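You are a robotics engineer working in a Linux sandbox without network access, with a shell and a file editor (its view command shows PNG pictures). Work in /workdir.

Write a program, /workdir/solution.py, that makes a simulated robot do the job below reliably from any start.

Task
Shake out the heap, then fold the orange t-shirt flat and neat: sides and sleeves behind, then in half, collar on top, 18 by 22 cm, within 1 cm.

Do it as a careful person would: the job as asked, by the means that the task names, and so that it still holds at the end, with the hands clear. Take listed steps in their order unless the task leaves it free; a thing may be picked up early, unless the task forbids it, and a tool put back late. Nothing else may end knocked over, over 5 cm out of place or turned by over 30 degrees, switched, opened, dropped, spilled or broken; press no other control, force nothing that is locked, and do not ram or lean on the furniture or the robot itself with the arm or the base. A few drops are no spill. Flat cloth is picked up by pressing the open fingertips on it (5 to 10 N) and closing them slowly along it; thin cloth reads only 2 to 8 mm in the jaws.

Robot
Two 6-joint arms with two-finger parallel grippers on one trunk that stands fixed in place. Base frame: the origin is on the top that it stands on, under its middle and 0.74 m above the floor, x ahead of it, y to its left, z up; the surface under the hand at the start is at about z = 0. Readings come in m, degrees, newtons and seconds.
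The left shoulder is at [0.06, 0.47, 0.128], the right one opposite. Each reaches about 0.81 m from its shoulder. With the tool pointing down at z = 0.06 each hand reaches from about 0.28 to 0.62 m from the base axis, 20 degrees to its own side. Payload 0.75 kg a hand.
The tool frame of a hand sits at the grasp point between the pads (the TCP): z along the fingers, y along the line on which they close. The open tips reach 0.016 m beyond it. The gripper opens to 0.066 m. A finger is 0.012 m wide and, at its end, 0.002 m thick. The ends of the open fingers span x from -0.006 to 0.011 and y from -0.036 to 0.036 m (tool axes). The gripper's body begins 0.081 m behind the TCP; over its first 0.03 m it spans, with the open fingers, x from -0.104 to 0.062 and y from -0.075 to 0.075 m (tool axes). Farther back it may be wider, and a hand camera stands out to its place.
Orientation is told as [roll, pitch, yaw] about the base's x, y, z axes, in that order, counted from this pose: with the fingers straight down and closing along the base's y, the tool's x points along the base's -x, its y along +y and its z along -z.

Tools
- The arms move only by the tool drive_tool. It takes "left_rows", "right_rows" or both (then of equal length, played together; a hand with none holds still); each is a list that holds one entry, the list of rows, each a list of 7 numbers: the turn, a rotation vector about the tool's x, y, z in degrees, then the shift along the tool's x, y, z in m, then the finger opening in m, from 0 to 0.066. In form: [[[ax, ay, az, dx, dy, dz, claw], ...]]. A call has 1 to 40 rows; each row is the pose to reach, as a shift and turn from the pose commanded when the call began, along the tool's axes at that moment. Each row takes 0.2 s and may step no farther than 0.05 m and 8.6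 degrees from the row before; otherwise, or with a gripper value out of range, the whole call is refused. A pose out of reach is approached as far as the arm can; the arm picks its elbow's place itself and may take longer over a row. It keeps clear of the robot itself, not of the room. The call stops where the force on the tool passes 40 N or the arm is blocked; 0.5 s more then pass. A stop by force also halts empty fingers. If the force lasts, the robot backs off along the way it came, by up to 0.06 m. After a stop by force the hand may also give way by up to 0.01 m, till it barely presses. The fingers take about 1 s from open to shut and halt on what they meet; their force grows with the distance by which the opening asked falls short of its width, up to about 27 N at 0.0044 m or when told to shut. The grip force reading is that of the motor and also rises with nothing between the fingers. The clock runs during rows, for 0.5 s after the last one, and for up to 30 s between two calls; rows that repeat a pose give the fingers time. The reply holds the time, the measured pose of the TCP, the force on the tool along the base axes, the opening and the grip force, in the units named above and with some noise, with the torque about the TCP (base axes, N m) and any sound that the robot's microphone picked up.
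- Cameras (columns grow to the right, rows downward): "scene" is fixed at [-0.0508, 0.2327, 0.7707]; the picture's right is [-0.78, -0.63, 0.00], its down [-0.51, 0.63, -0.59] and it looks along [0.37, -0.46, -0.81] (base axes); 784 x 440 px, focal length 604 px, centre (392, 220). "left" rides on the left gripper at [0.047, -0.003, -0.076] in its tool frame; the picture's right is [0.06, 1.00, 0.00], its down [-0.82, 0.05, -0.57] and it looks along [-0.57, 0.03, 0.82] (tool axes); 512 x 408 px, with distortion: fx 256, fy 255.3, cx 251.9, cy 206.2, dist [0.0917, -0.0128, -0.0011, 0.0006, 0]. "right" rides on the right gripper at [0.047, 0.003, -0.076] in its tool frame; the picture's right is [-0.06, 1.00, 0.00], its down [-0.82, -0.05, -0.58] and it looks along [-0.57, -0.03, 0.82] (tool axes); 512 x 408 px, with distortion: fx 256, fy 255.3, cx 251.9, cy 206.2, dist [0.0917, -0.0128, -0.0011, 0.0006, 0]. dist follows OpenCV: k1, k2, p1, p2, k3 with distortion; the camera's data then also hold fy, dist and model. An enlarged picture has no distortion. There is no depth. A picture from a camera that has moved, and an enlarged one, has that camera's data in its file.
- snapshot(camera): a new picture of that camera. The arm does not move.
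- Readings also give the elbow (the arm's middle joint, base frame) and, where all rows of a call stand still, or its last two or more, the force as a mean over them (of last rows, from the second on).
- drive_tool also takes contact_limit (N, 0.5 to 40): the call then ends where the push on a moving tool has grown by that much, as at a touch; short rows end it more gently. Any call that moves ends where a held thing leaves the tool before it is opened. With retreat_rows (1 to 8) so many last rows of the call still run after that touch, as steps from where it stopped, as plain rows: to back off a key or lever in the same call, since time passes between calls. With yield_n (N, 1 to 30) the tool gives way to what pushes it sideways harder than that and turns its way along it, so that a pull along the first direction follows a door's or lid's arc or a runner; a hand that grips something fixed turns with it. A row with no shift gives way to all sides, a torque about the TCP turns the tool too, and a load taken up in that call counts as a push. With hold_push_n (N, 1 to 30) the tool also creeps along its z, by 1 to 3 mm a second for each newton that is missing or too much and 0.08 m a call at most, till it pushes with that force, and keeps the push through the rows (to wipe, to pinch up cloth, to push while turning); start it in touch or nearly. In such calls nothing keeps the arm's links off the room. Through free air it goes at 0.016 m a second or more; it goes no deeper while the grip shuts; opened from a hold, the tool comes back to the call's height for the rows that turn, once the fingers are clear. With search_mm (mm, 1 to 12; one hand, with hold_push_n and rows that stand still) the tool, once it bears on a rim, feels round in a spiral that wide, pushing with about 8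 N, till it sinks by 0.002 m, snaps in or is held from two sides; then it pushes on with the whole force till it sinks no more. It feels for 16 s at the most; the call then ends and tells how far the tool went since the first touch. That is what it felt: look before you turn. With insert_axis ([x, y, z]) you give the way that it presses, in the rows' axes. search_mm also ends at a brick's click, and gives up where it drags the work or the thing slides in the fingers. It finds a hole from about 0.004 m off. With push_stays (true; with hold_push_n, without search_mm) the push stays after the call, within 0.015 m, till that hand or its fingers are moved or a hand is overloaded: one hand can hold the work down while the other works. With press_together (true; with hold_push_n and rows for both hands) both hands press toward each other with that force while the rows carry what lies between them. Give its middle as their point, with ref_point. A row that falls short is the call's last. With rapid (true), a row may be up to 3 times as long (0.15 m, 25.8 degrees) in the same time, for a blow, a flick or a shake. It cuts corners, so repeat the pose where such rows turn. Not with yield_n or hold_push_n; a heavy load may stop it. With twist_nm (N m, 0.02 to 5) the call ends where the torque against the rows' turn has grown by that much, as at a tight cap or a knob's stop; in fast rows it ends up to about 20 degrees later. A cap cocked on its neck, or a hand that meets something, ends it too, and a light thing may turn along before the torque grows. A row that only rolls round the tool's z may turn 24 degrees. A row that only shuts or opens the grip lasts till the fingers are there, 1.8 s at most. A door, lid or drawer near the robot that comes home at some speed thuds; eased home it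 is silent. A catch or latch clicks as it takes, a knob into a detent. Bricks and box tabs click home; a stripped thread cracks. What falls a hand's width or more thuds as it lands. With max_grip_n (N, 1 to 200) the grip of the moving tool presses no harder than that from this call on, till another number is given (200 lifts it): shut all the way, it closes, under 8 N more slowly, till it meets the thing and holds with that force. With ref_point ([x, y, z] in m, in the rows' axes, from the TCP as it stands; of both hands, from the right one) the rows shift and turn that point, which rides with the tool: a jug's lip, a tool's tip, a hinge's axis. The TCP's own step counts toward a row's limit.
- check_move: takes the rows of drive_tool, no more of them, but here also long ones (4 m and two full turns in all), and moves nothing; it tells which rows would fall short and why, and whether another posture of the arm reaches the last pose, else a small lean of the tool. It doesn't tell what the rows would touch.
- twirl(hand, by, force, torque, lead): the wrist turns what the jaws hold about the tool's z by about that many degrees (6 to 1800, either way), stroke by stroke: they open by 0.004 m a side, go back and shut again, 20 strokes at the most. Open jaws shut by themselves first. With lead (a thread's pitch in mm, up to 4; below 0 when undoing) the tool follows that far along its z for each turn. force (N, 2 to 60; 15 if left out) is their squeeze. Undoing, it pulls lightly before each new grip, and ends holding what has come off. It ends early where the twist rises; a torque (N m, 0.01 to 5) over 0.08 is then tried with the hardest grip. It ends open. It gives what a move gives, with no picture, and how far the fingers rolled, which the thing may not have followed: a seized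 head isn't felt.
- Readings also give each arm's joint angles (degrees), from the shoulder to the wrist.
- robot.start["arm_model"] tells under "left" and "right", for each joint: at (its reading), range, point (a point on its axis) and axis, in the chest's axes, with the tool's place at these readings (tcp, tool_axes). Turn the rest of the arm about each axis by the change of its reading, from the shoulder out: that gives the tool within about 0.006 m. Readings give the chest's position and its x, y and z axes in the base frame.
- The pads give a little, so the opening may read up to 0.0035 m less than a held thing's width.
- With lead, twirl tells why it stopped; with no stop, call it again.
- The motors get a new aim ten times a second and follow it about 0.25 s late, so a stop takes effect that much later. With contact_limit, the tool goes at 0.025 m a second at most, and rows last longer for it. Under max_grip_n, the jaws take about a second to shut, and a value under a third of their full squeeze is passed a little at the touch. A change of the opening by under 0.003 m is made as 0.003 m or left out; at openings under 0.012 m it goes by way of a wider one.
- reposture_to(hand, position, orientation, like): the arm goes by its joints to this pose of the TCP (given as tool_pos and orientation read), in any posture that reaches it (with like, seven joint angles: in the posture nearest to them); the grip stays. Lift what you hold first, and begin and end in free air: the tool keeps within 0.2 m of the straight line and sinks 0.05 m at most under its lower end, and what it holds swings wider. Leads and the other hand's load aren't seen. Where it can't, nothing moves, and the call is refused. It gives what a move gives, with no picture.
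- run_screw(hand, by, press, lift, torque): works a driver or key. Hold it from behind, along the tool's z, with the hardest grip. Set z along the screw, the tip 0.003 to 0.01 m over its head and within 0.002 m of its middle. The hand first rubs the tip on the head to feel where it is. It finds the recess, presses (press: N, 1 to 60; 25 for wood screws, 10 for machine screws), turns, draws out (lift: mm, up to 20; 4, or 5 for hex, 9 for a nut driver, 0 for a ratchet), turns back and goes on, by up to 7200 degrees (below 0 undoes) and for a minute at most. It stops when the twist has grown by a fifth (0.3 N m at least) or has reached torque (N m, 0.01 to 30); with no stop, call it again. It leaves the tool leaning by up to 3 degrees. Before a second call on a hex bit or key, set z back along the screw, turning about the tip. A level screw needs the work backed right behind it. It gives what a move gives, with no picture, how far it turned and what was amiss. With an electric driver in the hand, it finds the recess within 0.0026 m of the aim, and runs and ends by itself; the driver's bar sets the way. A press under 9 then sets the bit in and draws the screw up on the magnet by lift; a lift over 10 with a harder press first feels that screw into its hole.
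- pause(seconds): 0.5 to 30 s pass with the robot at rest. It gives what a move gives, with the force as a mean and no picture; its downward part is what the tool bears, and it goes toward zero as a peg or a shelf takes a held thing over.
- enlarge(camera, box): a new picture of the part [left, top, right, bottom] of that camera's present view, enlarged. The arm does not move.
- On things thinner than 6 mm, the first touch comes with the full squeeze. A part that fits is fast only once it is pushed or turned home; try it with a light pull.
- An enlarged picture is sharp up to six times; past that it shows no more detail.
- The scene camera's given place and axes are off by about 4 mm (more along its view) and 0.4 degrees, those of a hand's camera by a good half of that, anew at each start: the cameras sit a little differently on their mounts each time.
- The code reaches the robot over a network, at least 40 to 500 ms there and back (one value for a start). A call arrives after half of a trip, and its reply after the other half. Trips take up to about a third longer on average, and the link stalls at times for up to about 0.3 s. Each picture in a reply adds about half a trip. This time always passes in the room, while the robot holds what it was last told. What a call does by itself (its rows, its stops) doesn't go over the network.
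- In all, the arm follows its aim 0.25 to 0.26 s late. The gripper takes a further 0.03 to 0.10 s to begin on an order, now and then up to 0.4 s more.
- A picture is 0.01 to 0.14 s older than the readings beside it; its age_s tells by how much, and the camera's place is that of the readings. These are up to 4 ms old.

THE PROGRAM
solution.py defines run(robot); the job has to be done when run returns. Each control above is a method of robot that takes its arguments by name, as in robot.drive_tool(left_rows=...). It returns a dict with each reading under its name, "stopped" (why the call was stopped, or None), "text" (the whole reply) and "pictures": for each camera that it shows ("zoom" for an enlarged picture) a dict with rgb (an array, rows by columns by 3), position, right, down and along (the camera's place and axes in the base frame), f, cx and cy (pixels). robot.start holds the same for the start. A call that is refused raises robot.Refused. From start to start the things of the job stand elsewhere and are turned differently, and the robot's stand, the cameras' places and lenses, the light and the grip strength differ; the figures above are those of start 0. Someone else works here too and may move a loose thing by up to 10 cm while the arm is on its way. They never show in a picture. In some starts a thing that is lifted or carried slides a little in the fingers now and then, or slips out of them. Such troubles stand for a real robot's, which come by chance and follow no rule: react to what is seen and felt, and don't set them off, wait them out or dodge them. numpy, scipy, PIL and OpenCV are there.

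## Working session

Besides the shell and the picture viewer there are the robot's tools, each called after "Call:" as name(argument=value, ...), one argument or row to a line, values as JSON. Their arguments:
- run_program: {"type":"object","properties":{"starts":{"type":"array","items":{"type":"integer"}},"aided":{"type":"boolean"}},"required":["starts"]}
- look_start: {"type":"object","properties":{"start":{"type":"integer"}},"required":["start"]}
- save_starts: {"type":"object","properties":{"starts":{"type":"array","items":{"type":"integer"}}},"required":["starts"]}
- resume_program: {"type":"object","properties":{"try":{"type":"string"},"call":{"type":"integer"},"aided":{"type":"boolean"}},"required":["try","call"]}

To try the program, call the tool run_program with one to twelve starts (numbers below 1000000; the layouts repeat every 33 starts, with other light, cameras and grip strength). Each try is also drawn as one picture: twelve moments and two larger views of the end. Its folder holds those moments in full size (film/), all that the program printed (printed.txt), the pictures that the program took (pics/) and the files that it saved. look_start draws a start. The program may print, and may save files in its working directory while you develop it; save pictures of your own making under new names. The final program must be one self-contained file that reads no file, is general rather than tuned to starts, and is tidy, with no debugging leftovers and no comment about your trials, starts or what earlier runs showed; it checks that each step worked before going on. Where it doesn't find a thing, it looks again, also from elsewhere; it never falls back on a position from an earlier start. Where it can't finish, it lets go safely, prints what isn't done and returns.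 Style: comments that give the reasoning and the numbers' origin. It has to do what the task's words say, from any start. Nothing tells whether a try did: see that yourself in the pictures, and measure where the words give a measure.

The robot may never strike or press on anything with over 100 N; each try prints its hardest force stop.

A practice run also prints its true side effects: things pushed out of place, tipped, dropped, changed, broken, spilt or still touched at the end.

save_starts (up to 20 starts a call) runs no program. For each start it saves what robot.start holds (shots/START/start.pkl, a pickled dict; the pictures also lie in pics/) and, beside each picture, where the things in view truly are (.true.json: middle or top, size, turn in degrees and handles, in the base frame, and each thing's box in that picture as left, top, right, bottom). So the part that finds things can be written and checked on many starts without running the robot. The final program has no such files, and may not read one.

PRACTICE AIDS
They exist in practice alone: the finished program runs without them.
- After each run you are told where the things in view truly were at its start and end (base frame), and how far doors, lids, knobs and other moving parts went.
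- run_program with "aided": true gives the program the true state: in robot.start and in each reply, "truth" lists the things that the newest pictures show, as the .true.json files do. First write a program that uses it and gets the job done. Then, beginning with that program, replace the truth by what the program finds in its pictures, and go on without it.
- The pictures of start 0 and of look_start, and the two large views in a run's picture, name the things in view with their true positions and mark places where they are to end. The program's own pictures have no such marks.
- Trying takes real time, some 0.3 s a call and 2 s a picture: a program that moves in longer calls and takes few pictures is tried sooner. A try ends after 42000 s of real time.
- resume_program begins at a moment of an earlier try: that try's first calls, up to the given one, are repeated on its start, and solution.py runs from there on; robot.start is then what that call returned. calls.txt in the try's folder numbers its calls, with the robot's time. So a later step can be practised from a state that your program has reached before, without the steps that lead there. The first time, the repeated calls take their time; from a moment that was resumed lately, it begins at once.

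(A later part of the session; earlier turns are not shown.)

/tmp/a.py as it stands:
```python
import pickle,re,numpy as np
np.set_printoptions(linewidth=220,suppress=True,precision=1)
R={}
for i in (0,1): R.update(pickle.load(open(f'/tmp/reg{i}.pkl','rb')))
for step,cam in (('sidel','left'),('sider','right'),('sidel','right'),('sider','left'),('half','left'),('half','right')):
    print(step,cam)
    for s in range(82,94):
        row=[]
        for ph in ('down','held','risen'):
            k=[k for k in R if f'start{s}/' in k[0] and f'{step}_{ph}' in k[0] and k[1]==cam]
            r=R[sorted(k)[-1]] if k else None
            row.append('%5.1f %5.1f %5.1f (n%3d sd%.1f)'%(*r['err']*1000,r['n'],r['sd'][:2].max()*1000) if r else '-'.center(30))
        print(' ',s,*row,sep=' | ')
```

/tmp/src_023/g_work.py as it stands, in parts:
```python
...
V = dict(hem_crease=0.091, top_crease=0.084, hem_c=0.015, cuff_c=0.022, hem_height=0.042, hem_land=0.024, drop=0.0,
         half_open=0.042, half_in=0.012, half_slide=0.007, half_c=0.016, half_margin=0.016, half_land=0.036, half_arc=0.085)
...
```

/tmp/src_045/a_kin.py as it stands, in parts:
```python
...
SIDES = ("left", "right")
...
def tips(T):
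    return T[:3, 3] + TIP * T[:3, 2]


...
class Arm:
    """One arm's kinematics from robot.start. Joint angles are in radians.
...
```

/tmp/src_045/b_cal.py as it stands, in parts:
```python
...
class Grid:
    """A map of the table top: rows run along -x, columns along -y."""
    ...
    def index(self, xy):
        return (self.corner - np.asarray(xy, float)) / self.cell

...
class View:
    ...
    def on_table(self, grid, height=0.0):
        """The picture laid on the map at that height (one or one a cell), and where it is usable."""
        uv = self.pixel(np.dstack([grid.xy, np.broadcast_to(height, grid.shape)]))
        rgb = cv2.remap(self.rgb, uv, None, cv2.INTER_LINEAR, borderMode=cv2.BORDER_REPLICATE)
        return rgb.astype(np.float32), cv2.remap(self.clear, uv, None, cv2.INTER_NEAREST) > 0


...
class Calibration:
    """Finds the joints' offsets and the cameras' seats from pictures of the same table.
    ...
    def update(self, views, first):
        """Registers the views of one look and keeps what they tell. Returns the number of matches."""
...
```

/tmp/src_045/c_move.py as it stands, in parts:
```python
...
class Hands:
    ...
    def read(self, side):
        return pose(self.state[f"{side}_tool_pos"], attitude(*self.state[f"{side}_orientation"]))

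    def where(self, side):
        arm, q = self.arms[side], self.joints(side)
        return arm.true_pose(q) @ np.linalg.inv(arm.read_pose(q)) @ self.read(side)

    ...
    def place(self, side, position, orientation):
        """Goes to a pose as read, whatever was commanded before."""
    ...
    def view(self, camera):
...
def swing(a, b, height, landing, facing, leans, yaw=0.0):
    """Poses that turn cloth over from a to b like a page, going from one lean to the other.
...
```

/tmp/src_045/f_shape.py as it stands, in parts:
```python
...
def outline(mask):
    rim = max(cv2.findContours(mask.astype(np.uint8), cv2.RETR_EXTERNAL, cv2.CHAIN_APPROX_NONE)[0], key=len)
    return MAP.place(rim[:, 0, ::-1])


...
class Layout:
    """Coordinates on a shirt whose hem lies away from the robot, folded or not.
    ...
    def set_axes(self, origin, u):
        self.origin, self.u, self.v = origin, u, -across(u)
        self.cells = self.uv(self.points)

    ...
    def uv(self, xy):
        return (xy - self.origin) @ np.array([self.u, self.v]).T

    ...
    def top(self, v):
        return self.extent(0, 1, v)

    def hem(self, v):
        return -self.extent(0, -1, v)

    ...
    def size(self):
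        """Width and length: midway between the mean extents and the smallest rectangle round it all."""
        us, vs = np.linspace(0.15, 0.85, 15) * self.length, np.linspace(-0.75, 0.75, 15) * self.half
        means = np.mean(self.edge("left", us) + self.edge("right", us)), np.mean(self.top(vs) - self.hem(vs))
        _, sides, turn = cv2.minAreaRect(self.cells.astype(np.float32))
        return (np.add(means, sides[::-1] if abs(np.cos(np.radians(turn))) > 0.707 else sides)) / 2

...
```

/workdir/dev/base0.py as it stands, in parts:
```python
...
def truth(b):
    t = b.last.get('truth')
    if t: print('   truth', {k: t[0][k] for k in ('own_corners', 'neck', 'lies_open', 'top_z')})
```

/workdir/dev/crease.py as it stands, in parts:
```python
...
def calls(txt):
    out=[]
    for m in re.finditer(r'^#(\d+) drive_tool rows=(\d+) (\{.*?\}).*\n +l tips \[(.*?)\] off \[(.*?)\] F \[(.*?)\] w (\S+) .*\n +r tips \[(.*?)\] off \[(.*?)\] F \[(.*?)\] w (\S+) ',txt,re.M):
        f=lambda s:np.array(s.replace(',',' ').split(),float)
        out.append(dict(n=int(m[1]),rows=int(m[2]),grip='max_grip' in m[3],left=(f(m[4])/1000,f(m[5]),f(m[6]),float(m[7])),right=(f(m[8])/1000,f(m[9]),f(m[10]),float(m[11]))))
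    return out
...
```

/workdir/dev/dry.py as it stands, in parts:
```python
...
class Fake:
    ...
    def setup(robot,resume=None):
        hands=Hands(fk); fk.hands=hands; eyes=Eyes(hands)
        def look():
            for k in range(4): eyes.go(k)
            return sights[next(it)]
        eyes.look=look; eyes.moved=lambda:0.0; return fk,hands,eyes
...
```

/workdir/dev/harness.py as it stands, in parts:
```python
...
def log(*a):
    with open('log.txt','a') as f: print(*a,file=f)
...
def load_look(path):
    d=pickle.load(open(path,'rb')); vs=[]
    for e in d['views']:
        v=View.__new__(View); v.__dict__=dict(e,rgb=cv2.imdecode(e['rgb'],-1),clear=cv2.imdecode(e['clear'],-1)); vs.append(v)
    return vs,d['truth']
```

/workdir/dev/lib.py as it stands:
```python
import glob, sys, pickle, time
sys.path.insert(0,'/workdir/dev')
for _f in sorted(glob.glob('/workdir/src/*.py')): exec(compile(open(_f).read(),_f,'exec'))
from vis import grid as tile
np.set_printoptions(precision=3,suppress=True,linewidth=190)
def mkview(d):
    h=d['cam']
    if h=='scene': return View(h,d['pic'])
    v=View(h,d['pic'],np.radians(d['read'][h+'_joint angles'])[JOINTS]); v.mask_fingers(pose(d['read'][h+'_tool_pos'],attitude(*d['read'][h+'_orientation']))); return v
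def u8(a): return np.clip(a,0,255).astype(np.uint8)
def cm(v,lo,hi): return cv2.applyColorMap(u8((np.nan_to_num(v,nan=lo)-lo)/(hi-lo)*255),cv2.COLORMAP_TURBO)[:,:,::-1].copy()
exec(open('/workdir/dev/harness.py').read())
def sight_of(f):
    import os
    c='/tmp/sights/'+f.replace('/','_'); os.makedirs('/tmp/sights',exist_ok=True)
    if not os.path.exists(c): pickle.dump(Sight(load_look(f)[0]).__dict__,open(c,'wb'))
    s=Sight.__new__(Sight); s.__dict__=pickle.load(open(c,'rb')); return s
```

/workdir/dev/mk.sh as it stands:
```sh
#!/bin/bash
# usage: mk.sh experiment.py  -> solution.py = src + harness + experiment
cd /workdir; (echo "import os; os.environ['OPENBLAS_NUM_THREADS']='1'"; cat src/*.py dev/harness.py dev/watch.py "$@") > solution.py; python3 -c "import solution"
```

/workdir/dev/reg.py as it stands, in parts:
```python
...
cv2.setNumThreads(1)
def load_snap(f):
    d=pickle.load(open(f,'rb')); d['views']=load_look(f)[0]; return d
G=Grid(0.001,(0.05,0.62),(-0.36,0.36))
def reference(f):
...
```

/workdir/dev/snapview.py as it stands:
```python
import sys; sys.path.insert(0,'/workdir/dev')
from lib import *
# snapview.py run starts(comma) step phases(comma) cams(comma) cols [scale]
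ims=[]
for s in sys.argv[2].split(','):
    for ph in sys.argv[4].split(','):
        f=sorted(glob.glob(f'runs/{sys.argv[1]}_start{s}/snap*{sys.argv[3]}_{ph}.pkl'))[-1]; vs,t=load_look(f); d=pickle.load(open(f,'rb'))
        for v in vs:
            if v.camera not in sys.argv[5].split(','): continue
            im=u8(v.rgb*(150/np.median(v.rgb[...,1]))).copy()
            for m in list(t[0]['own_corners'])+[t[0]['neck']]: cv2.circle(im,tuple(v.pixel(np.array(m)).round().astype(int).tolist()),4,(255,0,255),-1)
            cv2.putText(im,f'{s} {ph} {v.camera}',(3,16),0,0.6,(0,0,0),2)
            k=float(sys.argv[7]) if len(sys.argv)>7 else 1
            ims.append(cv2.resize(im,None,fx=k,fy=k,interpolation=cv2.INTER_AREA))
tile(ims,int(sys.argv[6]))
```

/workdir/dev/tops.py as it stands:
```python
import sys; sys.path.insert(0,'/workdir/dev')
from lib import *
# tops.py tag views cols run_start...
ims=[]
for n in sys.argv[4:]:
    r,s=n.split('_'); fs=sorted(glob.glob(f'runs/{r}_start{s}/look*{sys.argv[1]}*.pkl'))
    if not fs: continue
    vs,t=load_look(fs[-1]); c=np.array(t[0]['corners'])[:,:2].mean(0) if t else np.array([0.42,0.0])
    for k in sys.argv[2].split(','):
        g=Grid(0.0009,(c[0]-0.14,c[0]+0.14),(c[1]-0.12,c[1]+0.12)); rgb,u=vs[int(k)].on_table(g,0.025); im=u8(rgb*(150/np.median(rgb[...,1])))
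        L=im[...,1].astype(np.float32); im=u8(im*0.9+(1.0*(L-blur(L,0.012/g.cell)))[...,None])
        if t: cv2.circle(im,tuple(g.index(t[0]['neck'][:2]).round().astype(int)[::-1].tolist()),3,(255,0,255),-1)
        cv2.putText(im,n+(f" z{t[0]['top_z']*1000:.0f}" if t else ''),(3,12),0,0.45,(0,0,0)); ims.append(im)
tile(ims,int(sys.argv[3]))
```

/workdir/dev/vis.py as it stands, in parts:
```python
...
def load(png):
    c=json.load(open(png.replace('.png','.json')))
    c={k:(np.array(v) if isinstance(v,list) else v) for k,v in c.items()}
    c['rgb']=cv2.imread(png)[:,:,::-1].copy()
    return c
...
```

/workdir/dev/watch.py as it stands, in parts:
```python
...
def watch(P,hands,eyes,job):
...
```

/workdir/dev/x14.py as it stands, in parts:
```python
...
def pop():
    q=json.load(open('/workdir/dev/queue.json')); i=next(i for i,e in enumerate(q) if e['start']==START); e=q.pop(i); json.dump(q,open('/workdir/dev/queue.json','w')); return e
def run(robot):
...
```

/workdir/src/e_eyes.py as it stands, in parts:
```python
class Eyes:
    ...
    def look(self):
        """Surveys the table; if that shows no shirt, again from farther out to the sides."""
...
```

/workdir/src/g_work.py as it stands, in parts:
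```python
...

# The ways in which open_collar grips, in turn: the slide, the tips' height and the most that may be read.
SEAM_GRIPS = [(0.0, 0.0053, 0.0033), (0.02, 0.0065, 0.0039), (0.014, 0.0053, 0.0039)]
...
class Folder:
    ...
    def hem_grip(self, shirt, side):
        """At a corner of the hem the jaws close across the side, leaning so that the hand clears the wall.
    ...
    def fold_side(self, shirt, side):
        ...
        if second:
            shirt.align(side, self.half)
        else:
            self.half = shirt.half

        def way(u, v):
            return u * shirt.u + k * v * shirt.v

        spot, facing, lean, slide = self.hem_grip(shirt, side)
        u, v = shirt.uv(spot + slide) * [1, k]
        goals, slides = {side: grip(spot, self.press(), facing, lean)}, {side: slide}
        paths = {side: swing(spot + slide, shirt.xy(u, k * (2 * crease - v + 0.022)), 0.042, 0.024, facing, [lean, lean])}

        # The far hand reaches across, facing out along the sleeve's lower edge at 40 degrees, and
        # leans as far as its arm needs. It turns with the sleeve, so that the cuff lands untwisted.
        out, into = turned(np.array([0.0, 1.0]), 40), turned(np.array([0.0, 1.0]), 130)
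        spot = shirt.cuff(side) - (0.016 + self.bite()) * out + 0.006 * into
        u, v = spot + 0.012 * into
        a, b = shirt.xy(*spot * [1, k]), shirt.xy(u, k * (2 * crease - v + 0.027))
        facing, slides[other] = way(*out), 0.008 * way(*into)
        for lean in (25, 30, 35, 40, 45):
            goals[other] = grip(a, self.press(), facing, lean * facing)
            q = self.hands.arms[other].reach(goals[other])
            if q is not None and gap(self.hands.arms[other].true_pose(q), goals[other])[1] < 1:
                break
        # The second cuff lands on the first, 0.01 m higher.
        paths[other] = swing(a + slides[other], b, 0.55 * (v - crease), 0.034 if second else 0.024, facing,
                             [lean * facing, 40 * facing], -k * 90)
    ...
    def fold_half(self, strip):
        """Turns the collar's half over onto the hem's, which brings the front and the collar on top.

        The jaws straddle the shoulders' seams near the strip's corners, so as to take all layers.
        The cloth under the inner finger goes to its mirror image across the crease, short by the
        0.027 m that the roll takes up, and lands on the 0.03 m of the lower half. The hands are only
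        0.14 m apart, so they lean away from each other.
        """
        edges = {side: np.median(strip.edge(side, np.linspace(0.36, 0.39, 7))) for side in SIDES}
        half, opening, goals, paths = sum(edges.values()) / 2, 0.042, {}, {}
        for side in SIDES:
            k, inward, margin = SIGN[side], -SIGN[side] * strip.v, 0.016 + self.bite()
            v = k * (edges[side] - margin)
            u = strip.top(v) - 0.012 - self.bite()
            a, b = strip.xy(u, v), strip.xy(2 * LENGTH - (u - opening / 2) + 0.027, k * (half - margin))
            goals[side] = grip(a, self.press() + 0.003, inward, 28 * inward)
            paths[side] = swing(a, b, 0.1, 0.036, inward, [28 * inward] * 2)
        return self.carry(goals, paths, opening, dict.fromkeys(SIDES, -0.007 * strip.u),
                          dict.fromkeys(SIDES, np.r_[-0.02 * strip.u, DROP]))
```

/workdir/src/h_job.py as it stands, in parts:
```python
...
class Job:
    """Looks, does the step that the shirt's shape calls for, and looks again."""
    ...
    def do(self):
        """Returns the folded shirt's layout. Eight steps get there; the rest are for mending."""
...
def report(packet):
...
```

```bash
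cd /workdir; cat > dev/split2.py <<'EOF'
import sys,os,re; os.environ['OPENBLAS_NUM_THREADS']='1'; sys.path.insert(0,'/workdir/dev')
from lib import *
from crease import calls
cv2.setNumThreads(1)
print('hand u down l r | shut | held | z held | w | true hem shift l r | true neck u look held end | seen hem after (v=.07,0,-.07) | seen crease after | size')
for d in sorted(glob.glob(f'runs/{sys.argv[1]}_start*')):
    looks=sorted(glob.glob(d+'/look*.pkl')); f,g=looks[-2:]
    if 'fold_half' not in f or 'end' not in g: continue
    L=Layout(sight_of(f)); N=Layout(sight_of(g)); size=N.size()*1000; N.set_axes(L.origin,L.u)
    C=calls(open(d+'/log.txt').read()); n0,n1=(int(re.search(r'look(\d+)',x)[1]) for x in (f,g)); c=[x for x in C if n0<x['n']<n1]
    i=max(j for j,x in enumerate(c) if x['grip']); j=next((j for j in range(i,len(c)) if c[j]['left'][3]>0.012),None)
    T=[pickle.load(open(x,'rb'))['truth'][0] for x in (f,g)]; uv=lambda p:L.uv(np.array(p)[...,:2])*1000
    H=lambda x:[uv(x[s][0])[0] for s in SIDES]; F=lambda a:' '.join('%4.0f'%x for x in np.ravel(a)); vs=np.array([0.06,0.03,0,-0.03,-0.06])
    print(d[-2:],F(H(c[i-1])),F(H(c[i])),F(H(c[j-1])),F([c[j-1][s][0][2]*1000 for s in SIDES]),' '.join('%.1f'%(c[i][s][3]*1000) for s in SIDES),F((uv(T[1]['own_corners'])-uv(T[0]['own_corners']))[:2,0]),F([uv(t['neck'])[0] for t in T]),F(L.hem(vs[::2])*1000),F(N.hem(vs[::2])*1000),F(N.top(vs)*1000),F(size),sep=' | ')
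EOF
python3 dev/split2.py 046; python3 dev/split2.py 045; python3 dev/split2.py 023
```

```text
hand u down l r | shut | held | z held | w | true hem shift l r | true neck u look held end | seen hem after (v=.07,0,-.07) | seen crease after | size
82 |  395  398 |  392  394 |   92   88 |   35   35 | 3.6 3.4 |   -2   -3 |  409   57 |    2    4   -5 |    2   -2   -7 |  222  220  213  222  221 |  190  224
83 |  403  416 |  402  411 |   85   70 |   35   38 | 4.2 7.3 |    2   -1 |  419   52 |    3    0   -2 |    5    0  -10 |  214  211  207  214  215 |  177  221
84 |  402  411 |  397  406 |   86   76 |   36   36 | 3.1 2.3 |   -4   -5 |  420   54 |    3   -1   -5 |   -2   -5  -17 |  223  222  215  209  216 |  173  229
85 |  396  400 |  393  395 |   92   89 |   35   35 | 3.5 4.2 |    9    7 |  418   70 |    2    0   -2 |   12    8    4 |  219  219  225  221  223 |  183  218
86 |  399  411 |  397  407 |   87   76 |   37   34 | 7.3 7.9 |   -3   -5 |  417   61 |   -0   -0   -0 |   -4   -2   -4 |  227  226  217  222  225 |  179  230
87 |  402  415 |  397  409 |   86   74 |   37   35 | 4.2 3.0 |    5    3 |  417   45 |    2   -0    0 |    6    4    0 |  213  213  209  215  217 |  187  215
88 |  409  413 |  402  409 |   79   76 |   35   35 | 3.2 2.1 |    3    5 |  415   47 |    6    0  -15 |    8    6   -9 |  215  215  210  209  215 |  177  219
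89 |  406  414 |  404  407 |   82   75 |   35   37 | 3.3 4.2 |    3   -1 |  419   48 |    6    0   -4 |    8    2   -8 |  219  214  217  214  207 |  185  218
90 |  400  414 |  396  410 |   88   73 |   35   37 | 3.1 2.1 |    7    6 |  422  100 |    4   -1   -3 |   12    7    3 |  225  222  217  217  220 |  178  215
91 |  410  416 |  408  413 |   77   70 |   36   36 | 2.9 3.4 |   13   14 |  426   48 |   -0    1   -5 |   14   17    7 |  217  212  213  211  212 |  186  213
92 |  410  427 |  408  423 |   77   62 |   37   36 | 3.3 2.4 |   -4   -4 |  419   46 |   -5    1    2 |   -7    1   -4 |  212  213  206  214  215 |  169  216
93 |  405  409 |  402  406 |   82   84 |   33   35 | 4.0 8.6 |    6    6 |  423   60 |    1    0   -6 |    7    2    4 |  220  221  229  223  227 |  183  224
hand u down l r | shut | held | z held | w | true hem shift l r | true neck u look held end | seen hem after (v=.07,0,-.07) | seen crease after | size
52 |  406  419 |  405  415 |   79   70 |   37   36 | 3.8 2.6 |    5    2 |  425   59 |    1   -2   -5 |    7    4   -5 |  222  220  225  221  220 |  176  223
56 |  410  405 |  408  402 |   77   82 |   34   36 | 2.3 3.4 |    5    3 |  420   55 |    0    0   -4 |    6    4   -2 |  223  221  213  221  221 |  187  220
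72 |  420  410 |  420  407 |   66   78 |   35   35 | 3.2 4.1 |   11    7 |  427   41 |   -0    2   -3 |   14   16    4 |  215  214  215  214  221 |  185  211
73 |  400  413 |  394  407 |   86   74 |   35   35 | 3.8 2.2 |   11    8 |  412   58 |    5   -0   -7 |   15    8    1 |  226  225  231  223  224 |  174  222
76 |  401  398 |  398  394 |   86   90 |   35   35 | 4.0 3.2 |   -3   -2 |  409   60 |    3    1   -3 |    1   -1   -7 |  220  217  212  221  224 |  185  228
77 |  396  407 |  393  404 |   91   79 |   35   35 | 4.6 6.3 |    0   -5 |  406   51 |   -5    2    0 |    1   -2  -10 |  222  213  207  205  209 |  172  219
79 |  407  409 |  402  408 |   81   77 |   35   35 | 2.2 3.1 |    4    3 |  419   56 |   -3    2   -2 |    3    6    2 |  224  223  219  226  227 |  174  225
81 |  405  413 |  403  411 |   82   74 |   36   36 | 3.2 3.6 |   -1   -2 |  422   53 |    0    3   -4 |    0   -1   -8 |  217  218  210  212  215 |  184  222
hand u down l r | shut | held | z held | w | true hem shift l r | true neck u look held end | seen hem after (v=.07,0,-.07) | seen crease after | size
37 |  404  408 |  401  406 |   74   68 |   36   36 | 7.8 4.5 |   10    9 |  409   50 |   -2    1   -2 |    8   11    6 |  219  218  220  217  215 |  168  212
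61 |  405  414 |  402  412 |   70   62 |   35   36 | 4.1 2.9 |   -5   -4 |  420   27 |    2    3   -6 |   -2   -1   -8 |  207  204  204  203  203 |  166  210
62 |  409  417 |  407  412 |   68   59 |   36   35 | 3.4 3.1 |   -6   -8 |  419   39 |   -3    5   -1 |   -7    1   -7 |  206  203  204  201  200 |  173  212
63 |  387  410 |  383  407 |   90   66 |   34   35 | 4.3 7.3 |    1    5 |  411   47 |    6   -0  -12 |    4   -0   -8 |  212  210  205  212  215 |  177  218
64 |  405  417 |  400  413 |   71   58 |   34   36 | 4.6 2.7 |    2    2 |  416   37 |    2    1   -8 |    2    3   -0 |  207  208  214  211  213 |  167  213
66 |  411  418 |  408  413 |   65   60 |   36   36 | 8.2 3.4 |   -4   -5 |  420   60 |    3   -0   -5 |   -1   -6  -13 |  210  209  203  207  206 |  176  216
67 |  411  417 |  410  413 |   62   59 |   36   36 | 3.0 2.0 |   -1    1 |  422   45 |    0    2   -3 |    0    2   -3 |  209  211  213  212  214 |  167  215
69 |  400  409 |  397  404 |   75   69 |   36   36 | 4.0 3.2 |   -0   -1 |  414   41 |   -2    1   -4 |    2   -1   -8 |  214  213  212  207  207 |  175  215
70 |  412  408 |  410  405 |   66   69 |   35   36 | 2.3 7.6 |    6    3 |  414   42 |   -1    2   -2 |    9    6   -2 |  217  216  217  194  213 |  167  211
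71 |  409  406 |  406  404 |   66   71 |   34   35 | 3.6 3.7 |    0    0 |  419   44 |   -1    1   -1 |    1    3   -1 |  214  213  212  211  210 |  169  212
```

```bash
cd /workdir; rm -f /tmp/m.png; python3 dev/tops.py end 5 4 046_82 046_83 046_84 046_85 046_86 046_87 046_88 046_89 046_90 046_91 046_92 046_93
```

```text
(no output)
```

View /tmp/m.png

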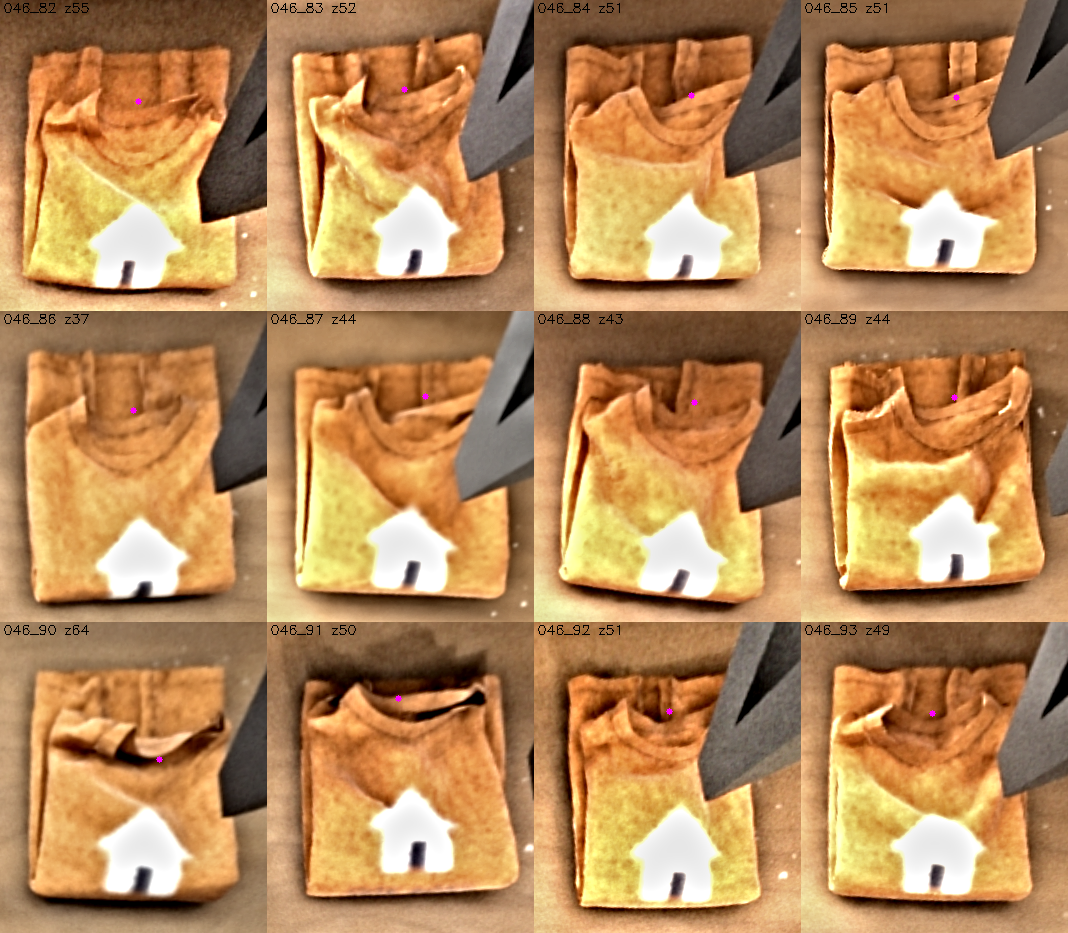

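```bash
cd /workdir; rm -f /tmp/m.png; python3 dev/snapview.py 046 84,90,91,86 half held left,right,scene 3 0.75
```

```text
(no output)
```

View /tmp/m.png

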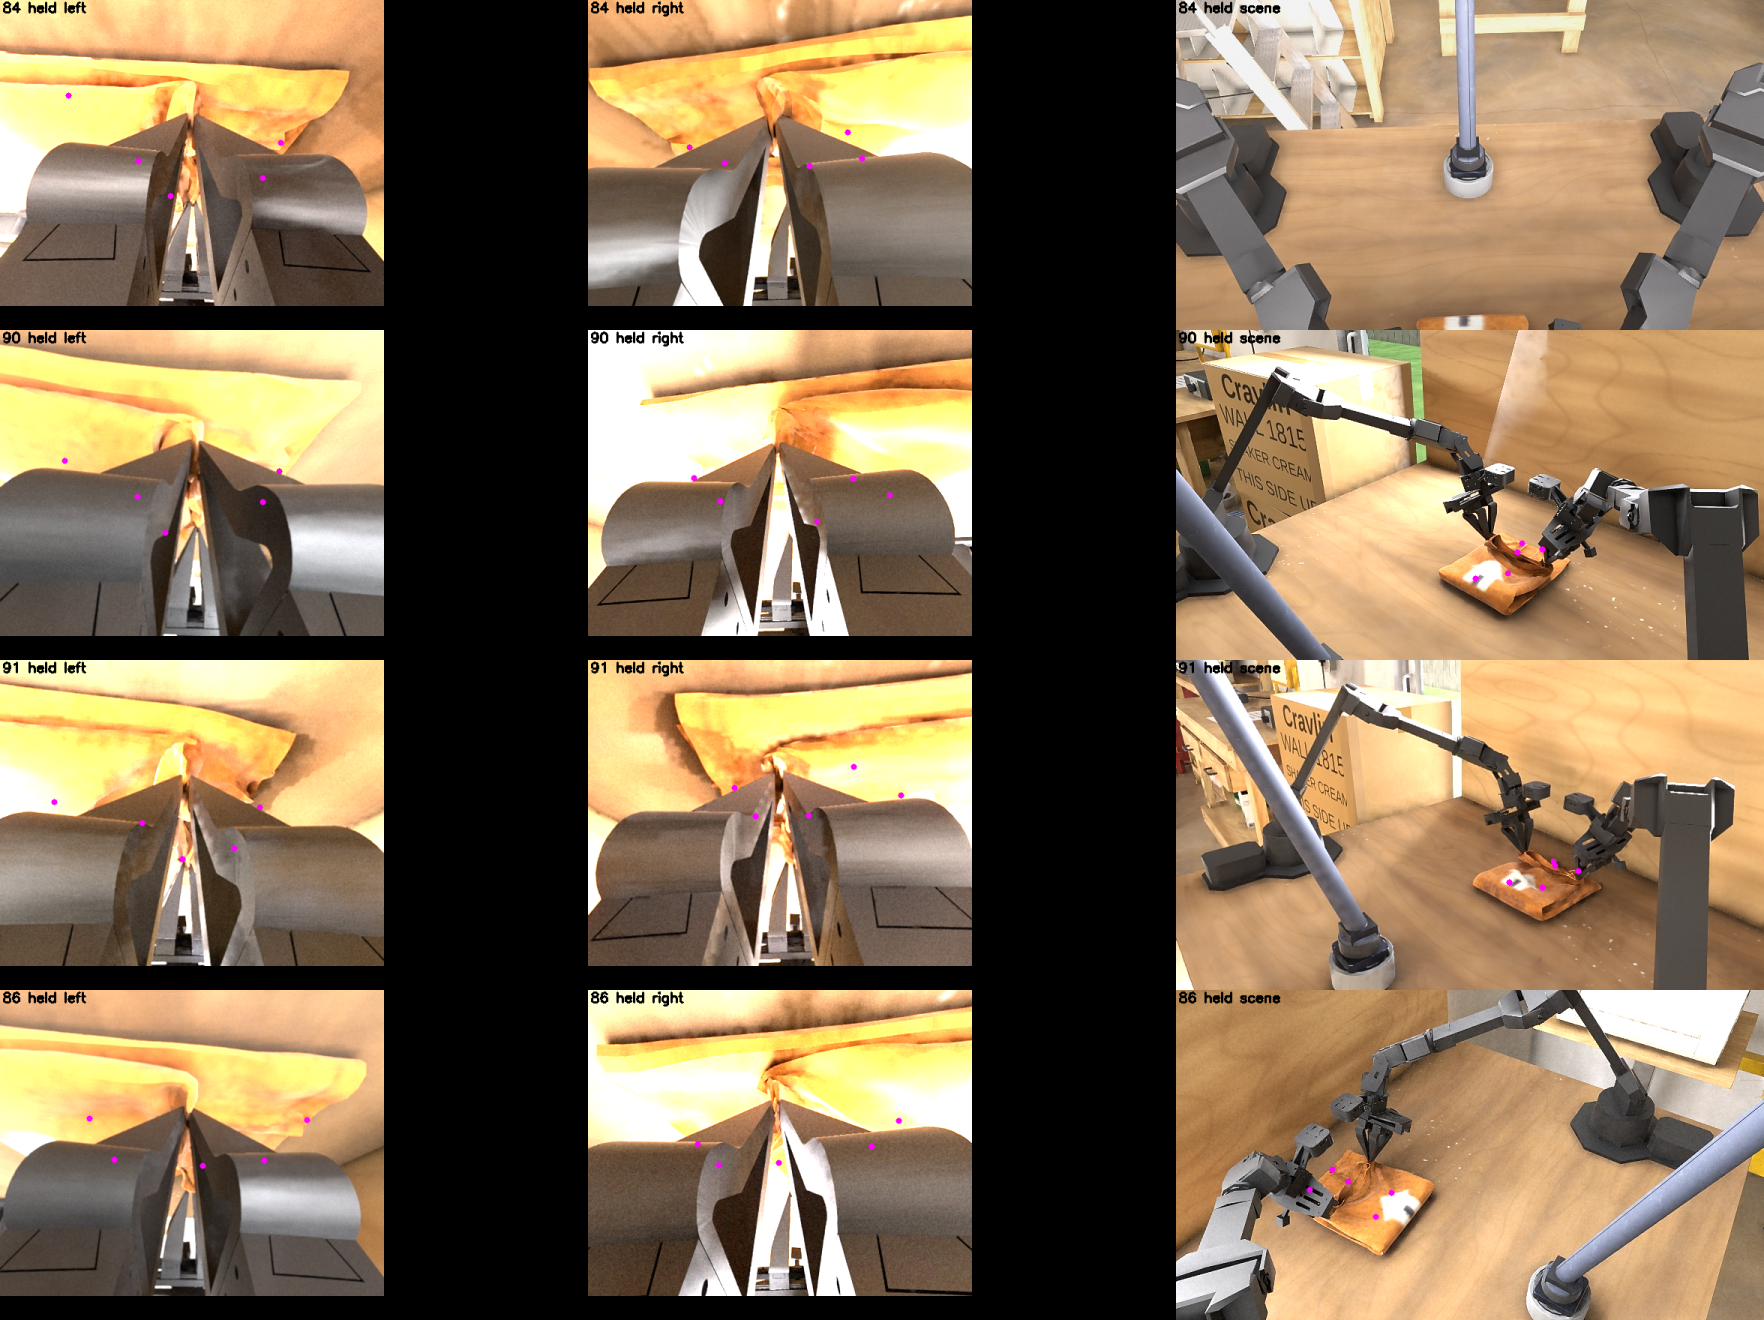

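```bash
cd /workdir; cat > dev/downview.py <<'EOF'
import sys,re; sys.path.insert(0,'/workdir/dev')
from lib import *
ims=[]
for step,cam in zip(sys.argv[2].split(','),sys.argv[3].split(',')):
  for d in sorted(glob.glob(f'runs/{sys.argv[1]}_start*')):
    f=sorted(glob.glob(d+f'/snap*{step}_down.pkl'))[-1]; vs,t=load_look(f); S=pickle.load(open(f,'rb')); v=next(v for v in vs if v.camera==cam)
    s=sight_of(sorted(glob.glob(d+f'/look*{step}.pkl'))[-1]); c=tips(S['where'][cam])
    g=Grid(0.0006,(c[0]-0.085,c[0]+0.045),(c[1]-0.06,c[1]+0.06)); rgb,u=v.on_table(g,float(sys.argv[4])); im=u8(rgb*(140/np.median(rgb[...,1])))
    for p in outline(s.mask):
        i=g.index(p).round().astype(int)
        if 0<=i[0]<g.shape[0] and 0<=i[1]<g.shape[1]: cv2.circle(im,(int(i[1]),int(i[0])),1,(0,0,255),-1)
    cv2.circle(im,tuple(g.index(c[:2]).round().astype(int)[::-1].tolist()),2,(0,255,0),-1)
    cv2.putText(im,f'{d[-2:]} {step}',(3,12),0,0.45,(0,0,0)); ims.append(im)
tile(ims,6)
EOF
rm -f /tmp/m.png; python3 dev/downview.py 046 sidel,sider left,right 0.004
```

```text
(no output)
```

View /tmp/m.png

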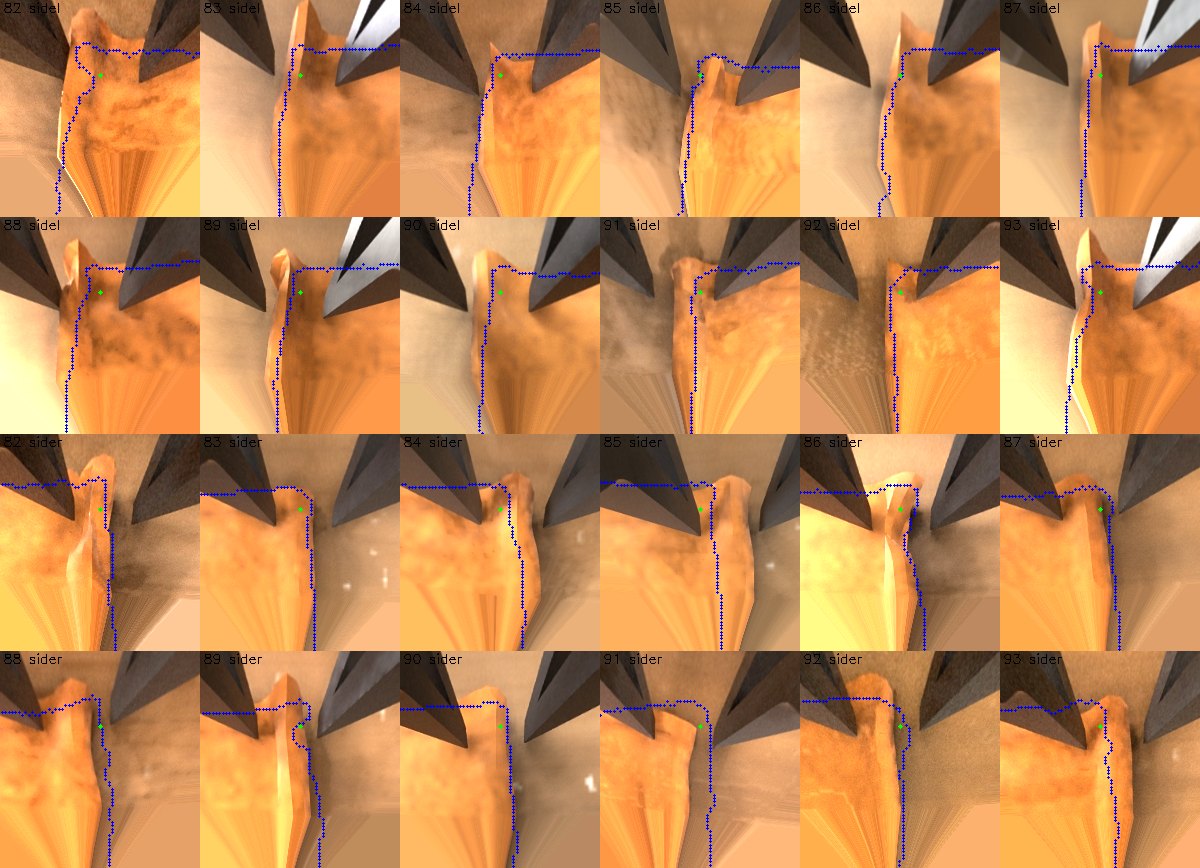

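```bash
cd /workdir; cat >> dev/lib.py <<'EOF'
def load_snap(f):
    import os
    d=pickle.load(open(f,'rb')); d['views']=load_look(f)[0]
    st=pickle.load(open(sorted(glob.glob(os.path.dirname(f)+'/state/*.pkl'))[0],'rb'))['start']
    c=Calibration({s:Arm(st,s) for s in SIDES}); c.mean=d['mean']
    for v in d['views']: c.place(v)
    return d
EOF
sed -i 's/vs,t=load_look(f); S=pickle.load(open(f,.rb.));/S=load_snap(f); vs=S["views"];/' dev/downview.py
sed -i 's/vs,t=load_look(f); d=pickle.load(open(f,.rb.))/d=load_snap(f); vs,t=d["views"],d["truth"]/' dev/snapview.py
python3 - <<'EOF'
s=open('/workdir/dev/reg.py').read()
s=s.replace("def load_snap(f):\n    d=pickle.load(open(f,'rb')); d['views']=load_look(f)[0]; return d\n","")
open('/workdir/dev/reg.py','w').write(s)
EOF
rm -f /tmp/m.png; python3 dev/downview.py 046 sidel,sider left,right 0.004; (python3 dev/reg.py 0 & python3 dev/reg.py 1; wait); python3 /tmp/a.py
```

```text
sidel left
  | 82 |               -                |               -                |   0.6  -2.5  -0.8 (n  7 sd2.0)
  | 83 |               -                |               -                |  -1.5   2.5  -3.1 (n 21 sd1.6)
  | 84 |               -                |               -                |  -0.3   1.1  -1.1 (n  8 sd3.2)
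  | 85 |               -                |               -                |   2.7  -1.5  -4.1 (n 21 sd1.7)
  | 86 |               -                |               -                |   0.5  -0.2  -2.4 (n 11 sd1.9)
  | 87 |               -                |               -                |   1.9   2.2   1.2 (n 23 sd1.7)
  | 88 |               -                |               -                |  -1.7  -0.7  -0.6 (n  8 sd2.1)
  | 89 |               -                |               -                |  -0.5  -0.3  -0.7 (n 19 sd1.6)
  | 90 |               -                |               -                |  -1.5   1.4  -0.0 (n 45 sd1.2)
  | 91 |               -                |               -                |  -5.3   6.9   4.9 (n 12 sd2.0)
  | 92 |               -                |               -                |   2.9  -1.1  -2.1 (n 16 sd1.6)
  | 93 |               -                |               -                |  -1.9   2.7   2.3 (n 28 sd1.5)
sider right
  | 82 |               -                |               -                |               -               
  | 83 |               -                |               -                |  -2.8   0.7   1.2 (n 45 sd1.3)
  | 84 |               -                |               -                |  -1.0  -0.6   0.8 (n 15 sd1.7)
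  | 85 |               -                |               -                |  -0.2  -1.3  -1.4 (n 25 sd1.6)
  | 86 |               -                |               -                |   1.3  -2.1  -4.8 (n 26 sd1.6)
  | 87 |               -                |               -                |   0.4  -2.1   1.0 (n 26 sd1.5)
  | 88 |               -                |               -                |   0.7  -1.6  -0.9 (n 16 sd1.9)
  | 89 |               -                |               -                |  -1.8   0.8  -0.0 (n 57 sd1.1)
  | 90 |               -                |               -                |  -2.7   0.6   0.3 (n 55 sd1.0)
  | 91 |               -                |               -                |   2.4  -2.1  -4.6 (n 21 sd1.7)
  | 92 |               -                |               -                |  -1.7  -0.6   2.3 (n 11 sd2.9)
  | 93 |               -                |               -                |   2.1  -2.9  -4.4 (n 19 sd1.6)
sidel right
  | 82 |               -                |               -                |   0.5   0.4   0.3 (n  4 sd4.2)
  | 83 |               -                |               -                |   1.2  -0.7  -0.8 (n 10 sd3.0)
  | 84 |               -                |               -                |   4.2   2.5   2.8 (n 13 sd2.9)
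  | 85 |               -                |               -                |   0.5   0.7   0.5 (n  4 sd3.2)
  | 86 |               -                |               -                |   0.1   1.0   2.0 (n 15 sd2.8)
  | 87 |               -                |               -                |   1.1   0.2   0.0 (n  6 sd3.7)
  | 88 |               -                |               -                |   1.7   0.6  -0.0 (n  8 sd3.2)
  | 89 |               -                |               -                |  -0.1  -0.2   1.3 (n 15 sd3.0)
  | 90 |               -                |               -                |  -2.9   1.8   2.3 (n 11 sd3.0)
  | 91 |               -                |               -                |   0.6   1.0  -1.3 (n  8 sd3.2)
  | 92 |               -                |               -                |   2.0   0.6  -0.1 (n  5 sd3.2)
  | 93 |               -                |               -                |   0.4  -1.6   0.5 (n 12 sd2.8)
sider left
  | 82 |               -                |               -                |  -1.0   1.7   3.2 (n 25 sd2.2)
  | 83 |               -                |               -                |  -0.7   0.3   1.9 (n 41 sd2.3)
  | 84 |               -                |               -                |   0.1  -1.4   1.2 (n 44 sd2.0)
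  | 85 |               -                |               -                |  -0.5   0.8  -0.1 (n 35 sd2.4)
  | 86 |               -                |               -                |  -1.4  -0.8   1.4 (n 39 sd2.2)
  | 87 |               -                |               -                |   3.2   0.8  -0.5 (n 47 sd2.1)
  | 88 |               -                |               -                |  -0.4   1.6   0.2 (n 51 sd2.1)
  | 89 |               -                |               -                |  -0.6  -1.0   1.9 (n 43 sd2.2)
  | 90 |               -                |               -                |   0.2  -1.4   2.1 (n 52 sd1.8)
  | 91 |               -                |               -                |   1.6  -0.1  -0.6 (n 24 sd2.8)
  | 92 |               -                |               -                |   1.7   5.0  -0.8 (n 30 sd2.3)
  | 93 |               -                |               -                |   1.9  -0.9   1.4 (n 39 sd2.3)
half left
  | 82 |               -                |               -                |               -               
  | 83 |               -                |               -                |   0.7   1.7   0.7 (n  9 sd2.2)
  | 84 |               -                |               -                |  -0.1   0.3  -0.5 (n  9 sd3.3)
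  | 85 |               -                |               -                |  -0.2   0.5  -0.1 (n 10 sd3.0)
  | 86 |               -                |               -                |   1.6  -4.1  -3.0 (n 18 sd2.0)
  | 87 |               -                |               -                |   1.9  -1.6  -0.5 (n  6 sd2.4)
  | 88 |               -                |               -                |  -1.8  -4.1   3.3 (n  5 sd3.3)
  | 89 |               -                |               -                |  -0.2  -2.0  -1.0 (n 13 sd2.8)
  | 90 |               -                |               -                |  -0.4  -0.9  -0.5 (n 12 sd2.8)
  | 91 |               -                |               -                |   0.7   5.0  -1.7 (n 10 sd2.8)
  | 92 |               -                |               -                |               -               
  | 93 |               -                |               -                |               -               
half right
  | 82 |               -                |               -                |               -               
  | 83 |               -                |               -                |  -0.1  -1.7   1.5 (n 10 sd2.8)
  | 84 |               -                |               -                |   0.2   0.2   0.1 (n 13 sd2.1)
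  | 85 |               -                |               -                |  -0.2  -1.3   0.7 (n 12 sd2.6)
  | 86 |               -                |               -                |   0.2  -2.0  -1.3 (n  6 sd3.2)
  | 87 |               -                |               -                |               -               
  | 88 |               -                |               -                |               -               
  | 89 |               -                |               -                |  -0.4   0.3   0.1 (n 15 sd1.8)
  | 90 |               -                |               -                |  -2.1   0.1  -0.5 (n 16 sd1.9)
  | 91 |               -                |               -                |   0.9   0.5   1.4 (n  6 sd3.3)
  | 92 |               -                |               -                |               -               
  | 93 |               -                |               -                |   0.1   1.4  -1.6 (n  5 sd2.5)
```

View /tmp/m.png

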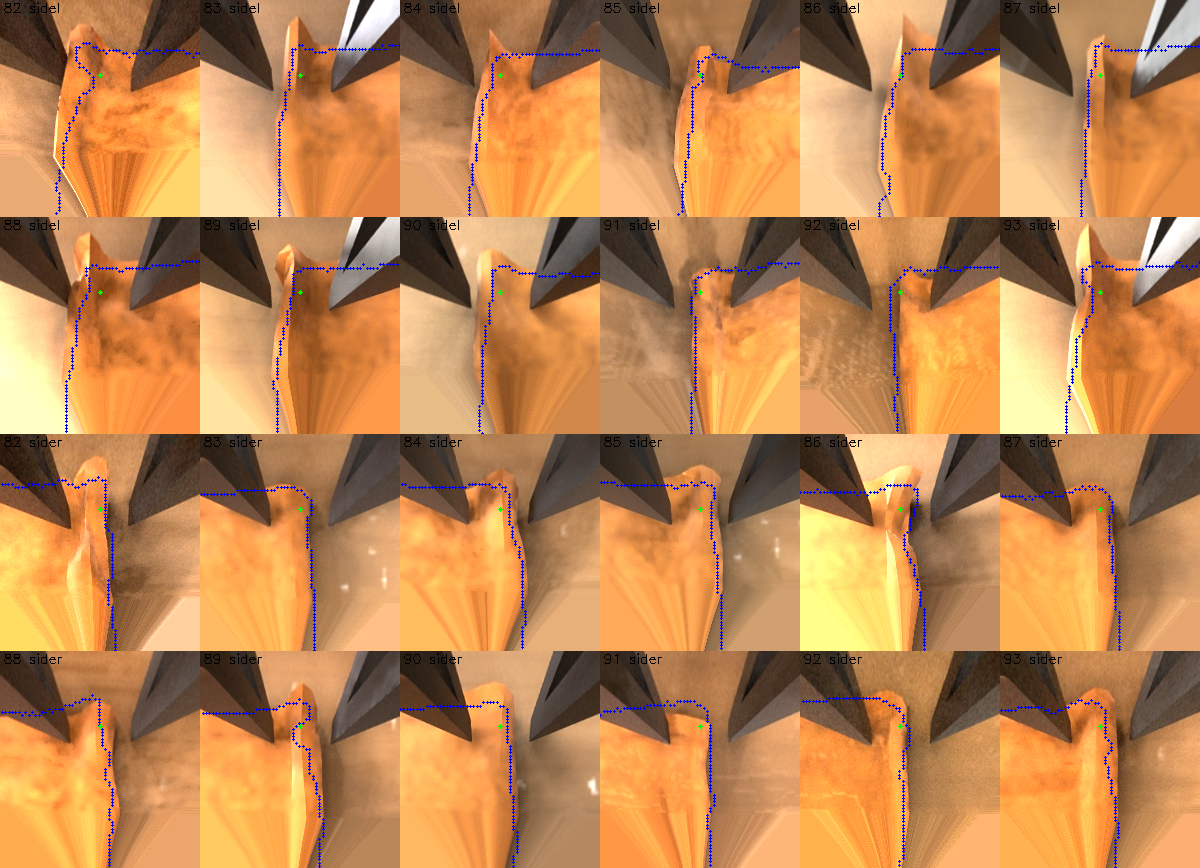

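```bash
cd /workdir; rm -rf /tmp/src_046; cp -r src /tmp/src_046; python3 - <<'EOF'
def sub(path, old, new):
    s=open(path).read(); assert s.count(old)==1,(path,old,s.count(old)); open(path,'w').write(s.replace(old,new))
g='src/g_work.py'
sub(g,'''# The ways in which open_collar''','''V = dict(give=0.004, hem=0.011, cuff=0.019, half=0.024)

# The ways in which open_collar''')
sub(g,'''        spot, facing, lean, slide = self.hem_grip(shirt, side)
        u, v = shirt.uv(spot + slide) * [1, k]
''','''        spot, facing, lean, _ = self.hem_grip(shirt, side)
        (u, v), slide = shirt.uv(spot) * [1, k] - [0, 0.018], way(0, -0.018 - V["give"])
''')
sub(g,'k * (2 * crease - v + 0.022)','k * (2 * crease - v + V["hem"])')
sub(g,'u, v = spot + 0.012 * into','u, v = spot + 0.018 * into')
sub(g,'k * (2 * crease - v + 0.027)','k * (2 * crease - v + V["cuff"])')
sub(g,'0.008 * way(*into)','(0.018 + V["give"]) * way(*into)')
sub(g,'(u - opening / 2) + 0.027','(u - opening / 2) + V["half"]')
sub(g,'paths[side] = swing(a, b, 0.1, 0.036','paths[side] = swing(a + slide, b, 0.1, 0.036')
sub(g,'''0.042, {}, {}
''','''0.042, {}, {}
        slide = -(opening / 2 + V["give"]) * strip.u
''')
sub(g,'dict.fromkeys(SIDES, -0.007 * strip.u)','dict.fromkeys(SIDES, slide)')
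EOF
cat > dev/snaps.py <<'EOF'

def snaps(P,hands,eyes,job):
    now=dict(step=None,L=None)
    def snap(tag,cams=('left',)):
        if now['step'] is None: return
        vs=[hands.view(c) for c in cams]; t=P.truth[0]; uv=lambda p:(now['L'].uv(np.array(p)[...,:2])*1000).round().astype(int).tolist()
        log('SNAP',now['step'],tag,'hands',uv([tips(hands.where(s)) for s in SIDES]),'own',uv(t['own_corners']),'neck',uv(t['neck']),'corners',uv(t['corners']),'z',t['top_z'],'w',[hands.state[s+'_width'] for s in SIDES])
    choose=job.choose
    def ch(sight):
        step=choose(sight); name=step and step[0].__name__
        if now['step']: snap('end',())
        now['step']=name+(step[2][0] if name=='fold_side' else '') if name in('fold_side','fold_half') else None
        if now['step']: now['L']=step[1]
        return step
    job.choose=ch
    shut,let_go=hands.shut,hands.let_go
    def sh(slides):
        snap('down',()); r=shut(slides); snap('shut'); return r
    def lg(*a,**k):
        if k.get('strokes'): snap('held')
        let_go(*a,**k)
    hands.shut,hands.let_go=sh,lg
EOF
cat > dev/x17.py <<'EOF'
def run(robot):
    q=__import__('json').load(open('/workdir/dev/queue.json'))
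    P,hands,eyes=setup(robot,resume=(q['run'],q['call'])); hands.unsure=set(); job=Job(hands,eyes); watch(P,hands,eyes,job); snaps(P,hands,eyes,job)
    V.update(q.get('V',{})); log(V)
    job.shakes=1; f=job.folder; job.made=[f.spread_sleeves,f.pull_shoulders,f.pull_hem]
    report(job.do())
EOF
echo '{"run":"046_start84","call":132}' > dev/queue.json; bash dev/mk.sh dev/snaps.py dev/x17.py; ls runs/046_start84/state | sort -n | sed -n '70,82p' | tr '\n' ' '; sed -n '129,136p' runs/046_start84/calls.txt | cut -c1-120
```

```text
117.pkl 120.pkl 121.pkl 122.pkl 123.pkl 124.pkl 126.pkl 127.pkl 128.pkl 129.pkl 130.pkl 131.pkl 132.pkl 129 205.5 s drive_tool
130 206.4 s drive_tool
131 207.8 s drive_tool
132 209.2 s drive_tool
133 212.4 s drive_tool
134 212.6 s snapshot
135 213.0 s snapshot
136 213.3 s snapshot
```

Call:
resume_program(
  try="046_start84",
  call=132,
  aided=true,
)

```text
start 84: the program crashed; ended at 266 s after 39 calls; force stops 0; side effects: none; picture: runs/047_start84/film.png
truly, at the start (base frame, m): orange t-shirt middle [0.234, 0.025, 0.032], its own corners (two of the hem, then the upper outer ends) [[0.155, 0.035, 0.001], [0.228, 0.029, 0.001], [0.264, -0.082, 0.001], [0.194, 0.11, 0.001]], the middle of its top edge [0.312, -0.014, 0.005], 20% lying open
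truly, at the end (base frame, m): orange t-shirt middle [0.302, 0.001, 0.003], its own corners (two of the hem, then the upper outer ends) [[0.51, 0.171, 0.01], [0.537, -0.106, 0.008], [0.227, -0.234, 0.013], [0.185, 0.223, 0.015]], the middle of its top edge [0.109, -0.023, 0.002], 94% lying open
Traceback (most recent call last):
  File "solution.py", line 1424, in run
    report(job.do())
           ~~~~~~^^
  File "solution.py", line 1195, in do
    self.astray, worked = False, step[0](*step[1:])
                                 ~~~~~~~^^^^^^^^^^^
  File "solution.py", line 1123, in fold_side
    shirt.align(side, self.half)
    ~~~~~~~~~~~^^^^^^^^^^^^^^^^^
  File "solution.py", line 847, in align
    self.set_axes(self.xy(0.0, edge - SIGN[side] * half), unit(self.u + slope * self.v))
                                      ~~~~~~~~~~~^~~~~~
TypeError: unsupported operand type(s) for *: 'float' and 'NoneType'
```

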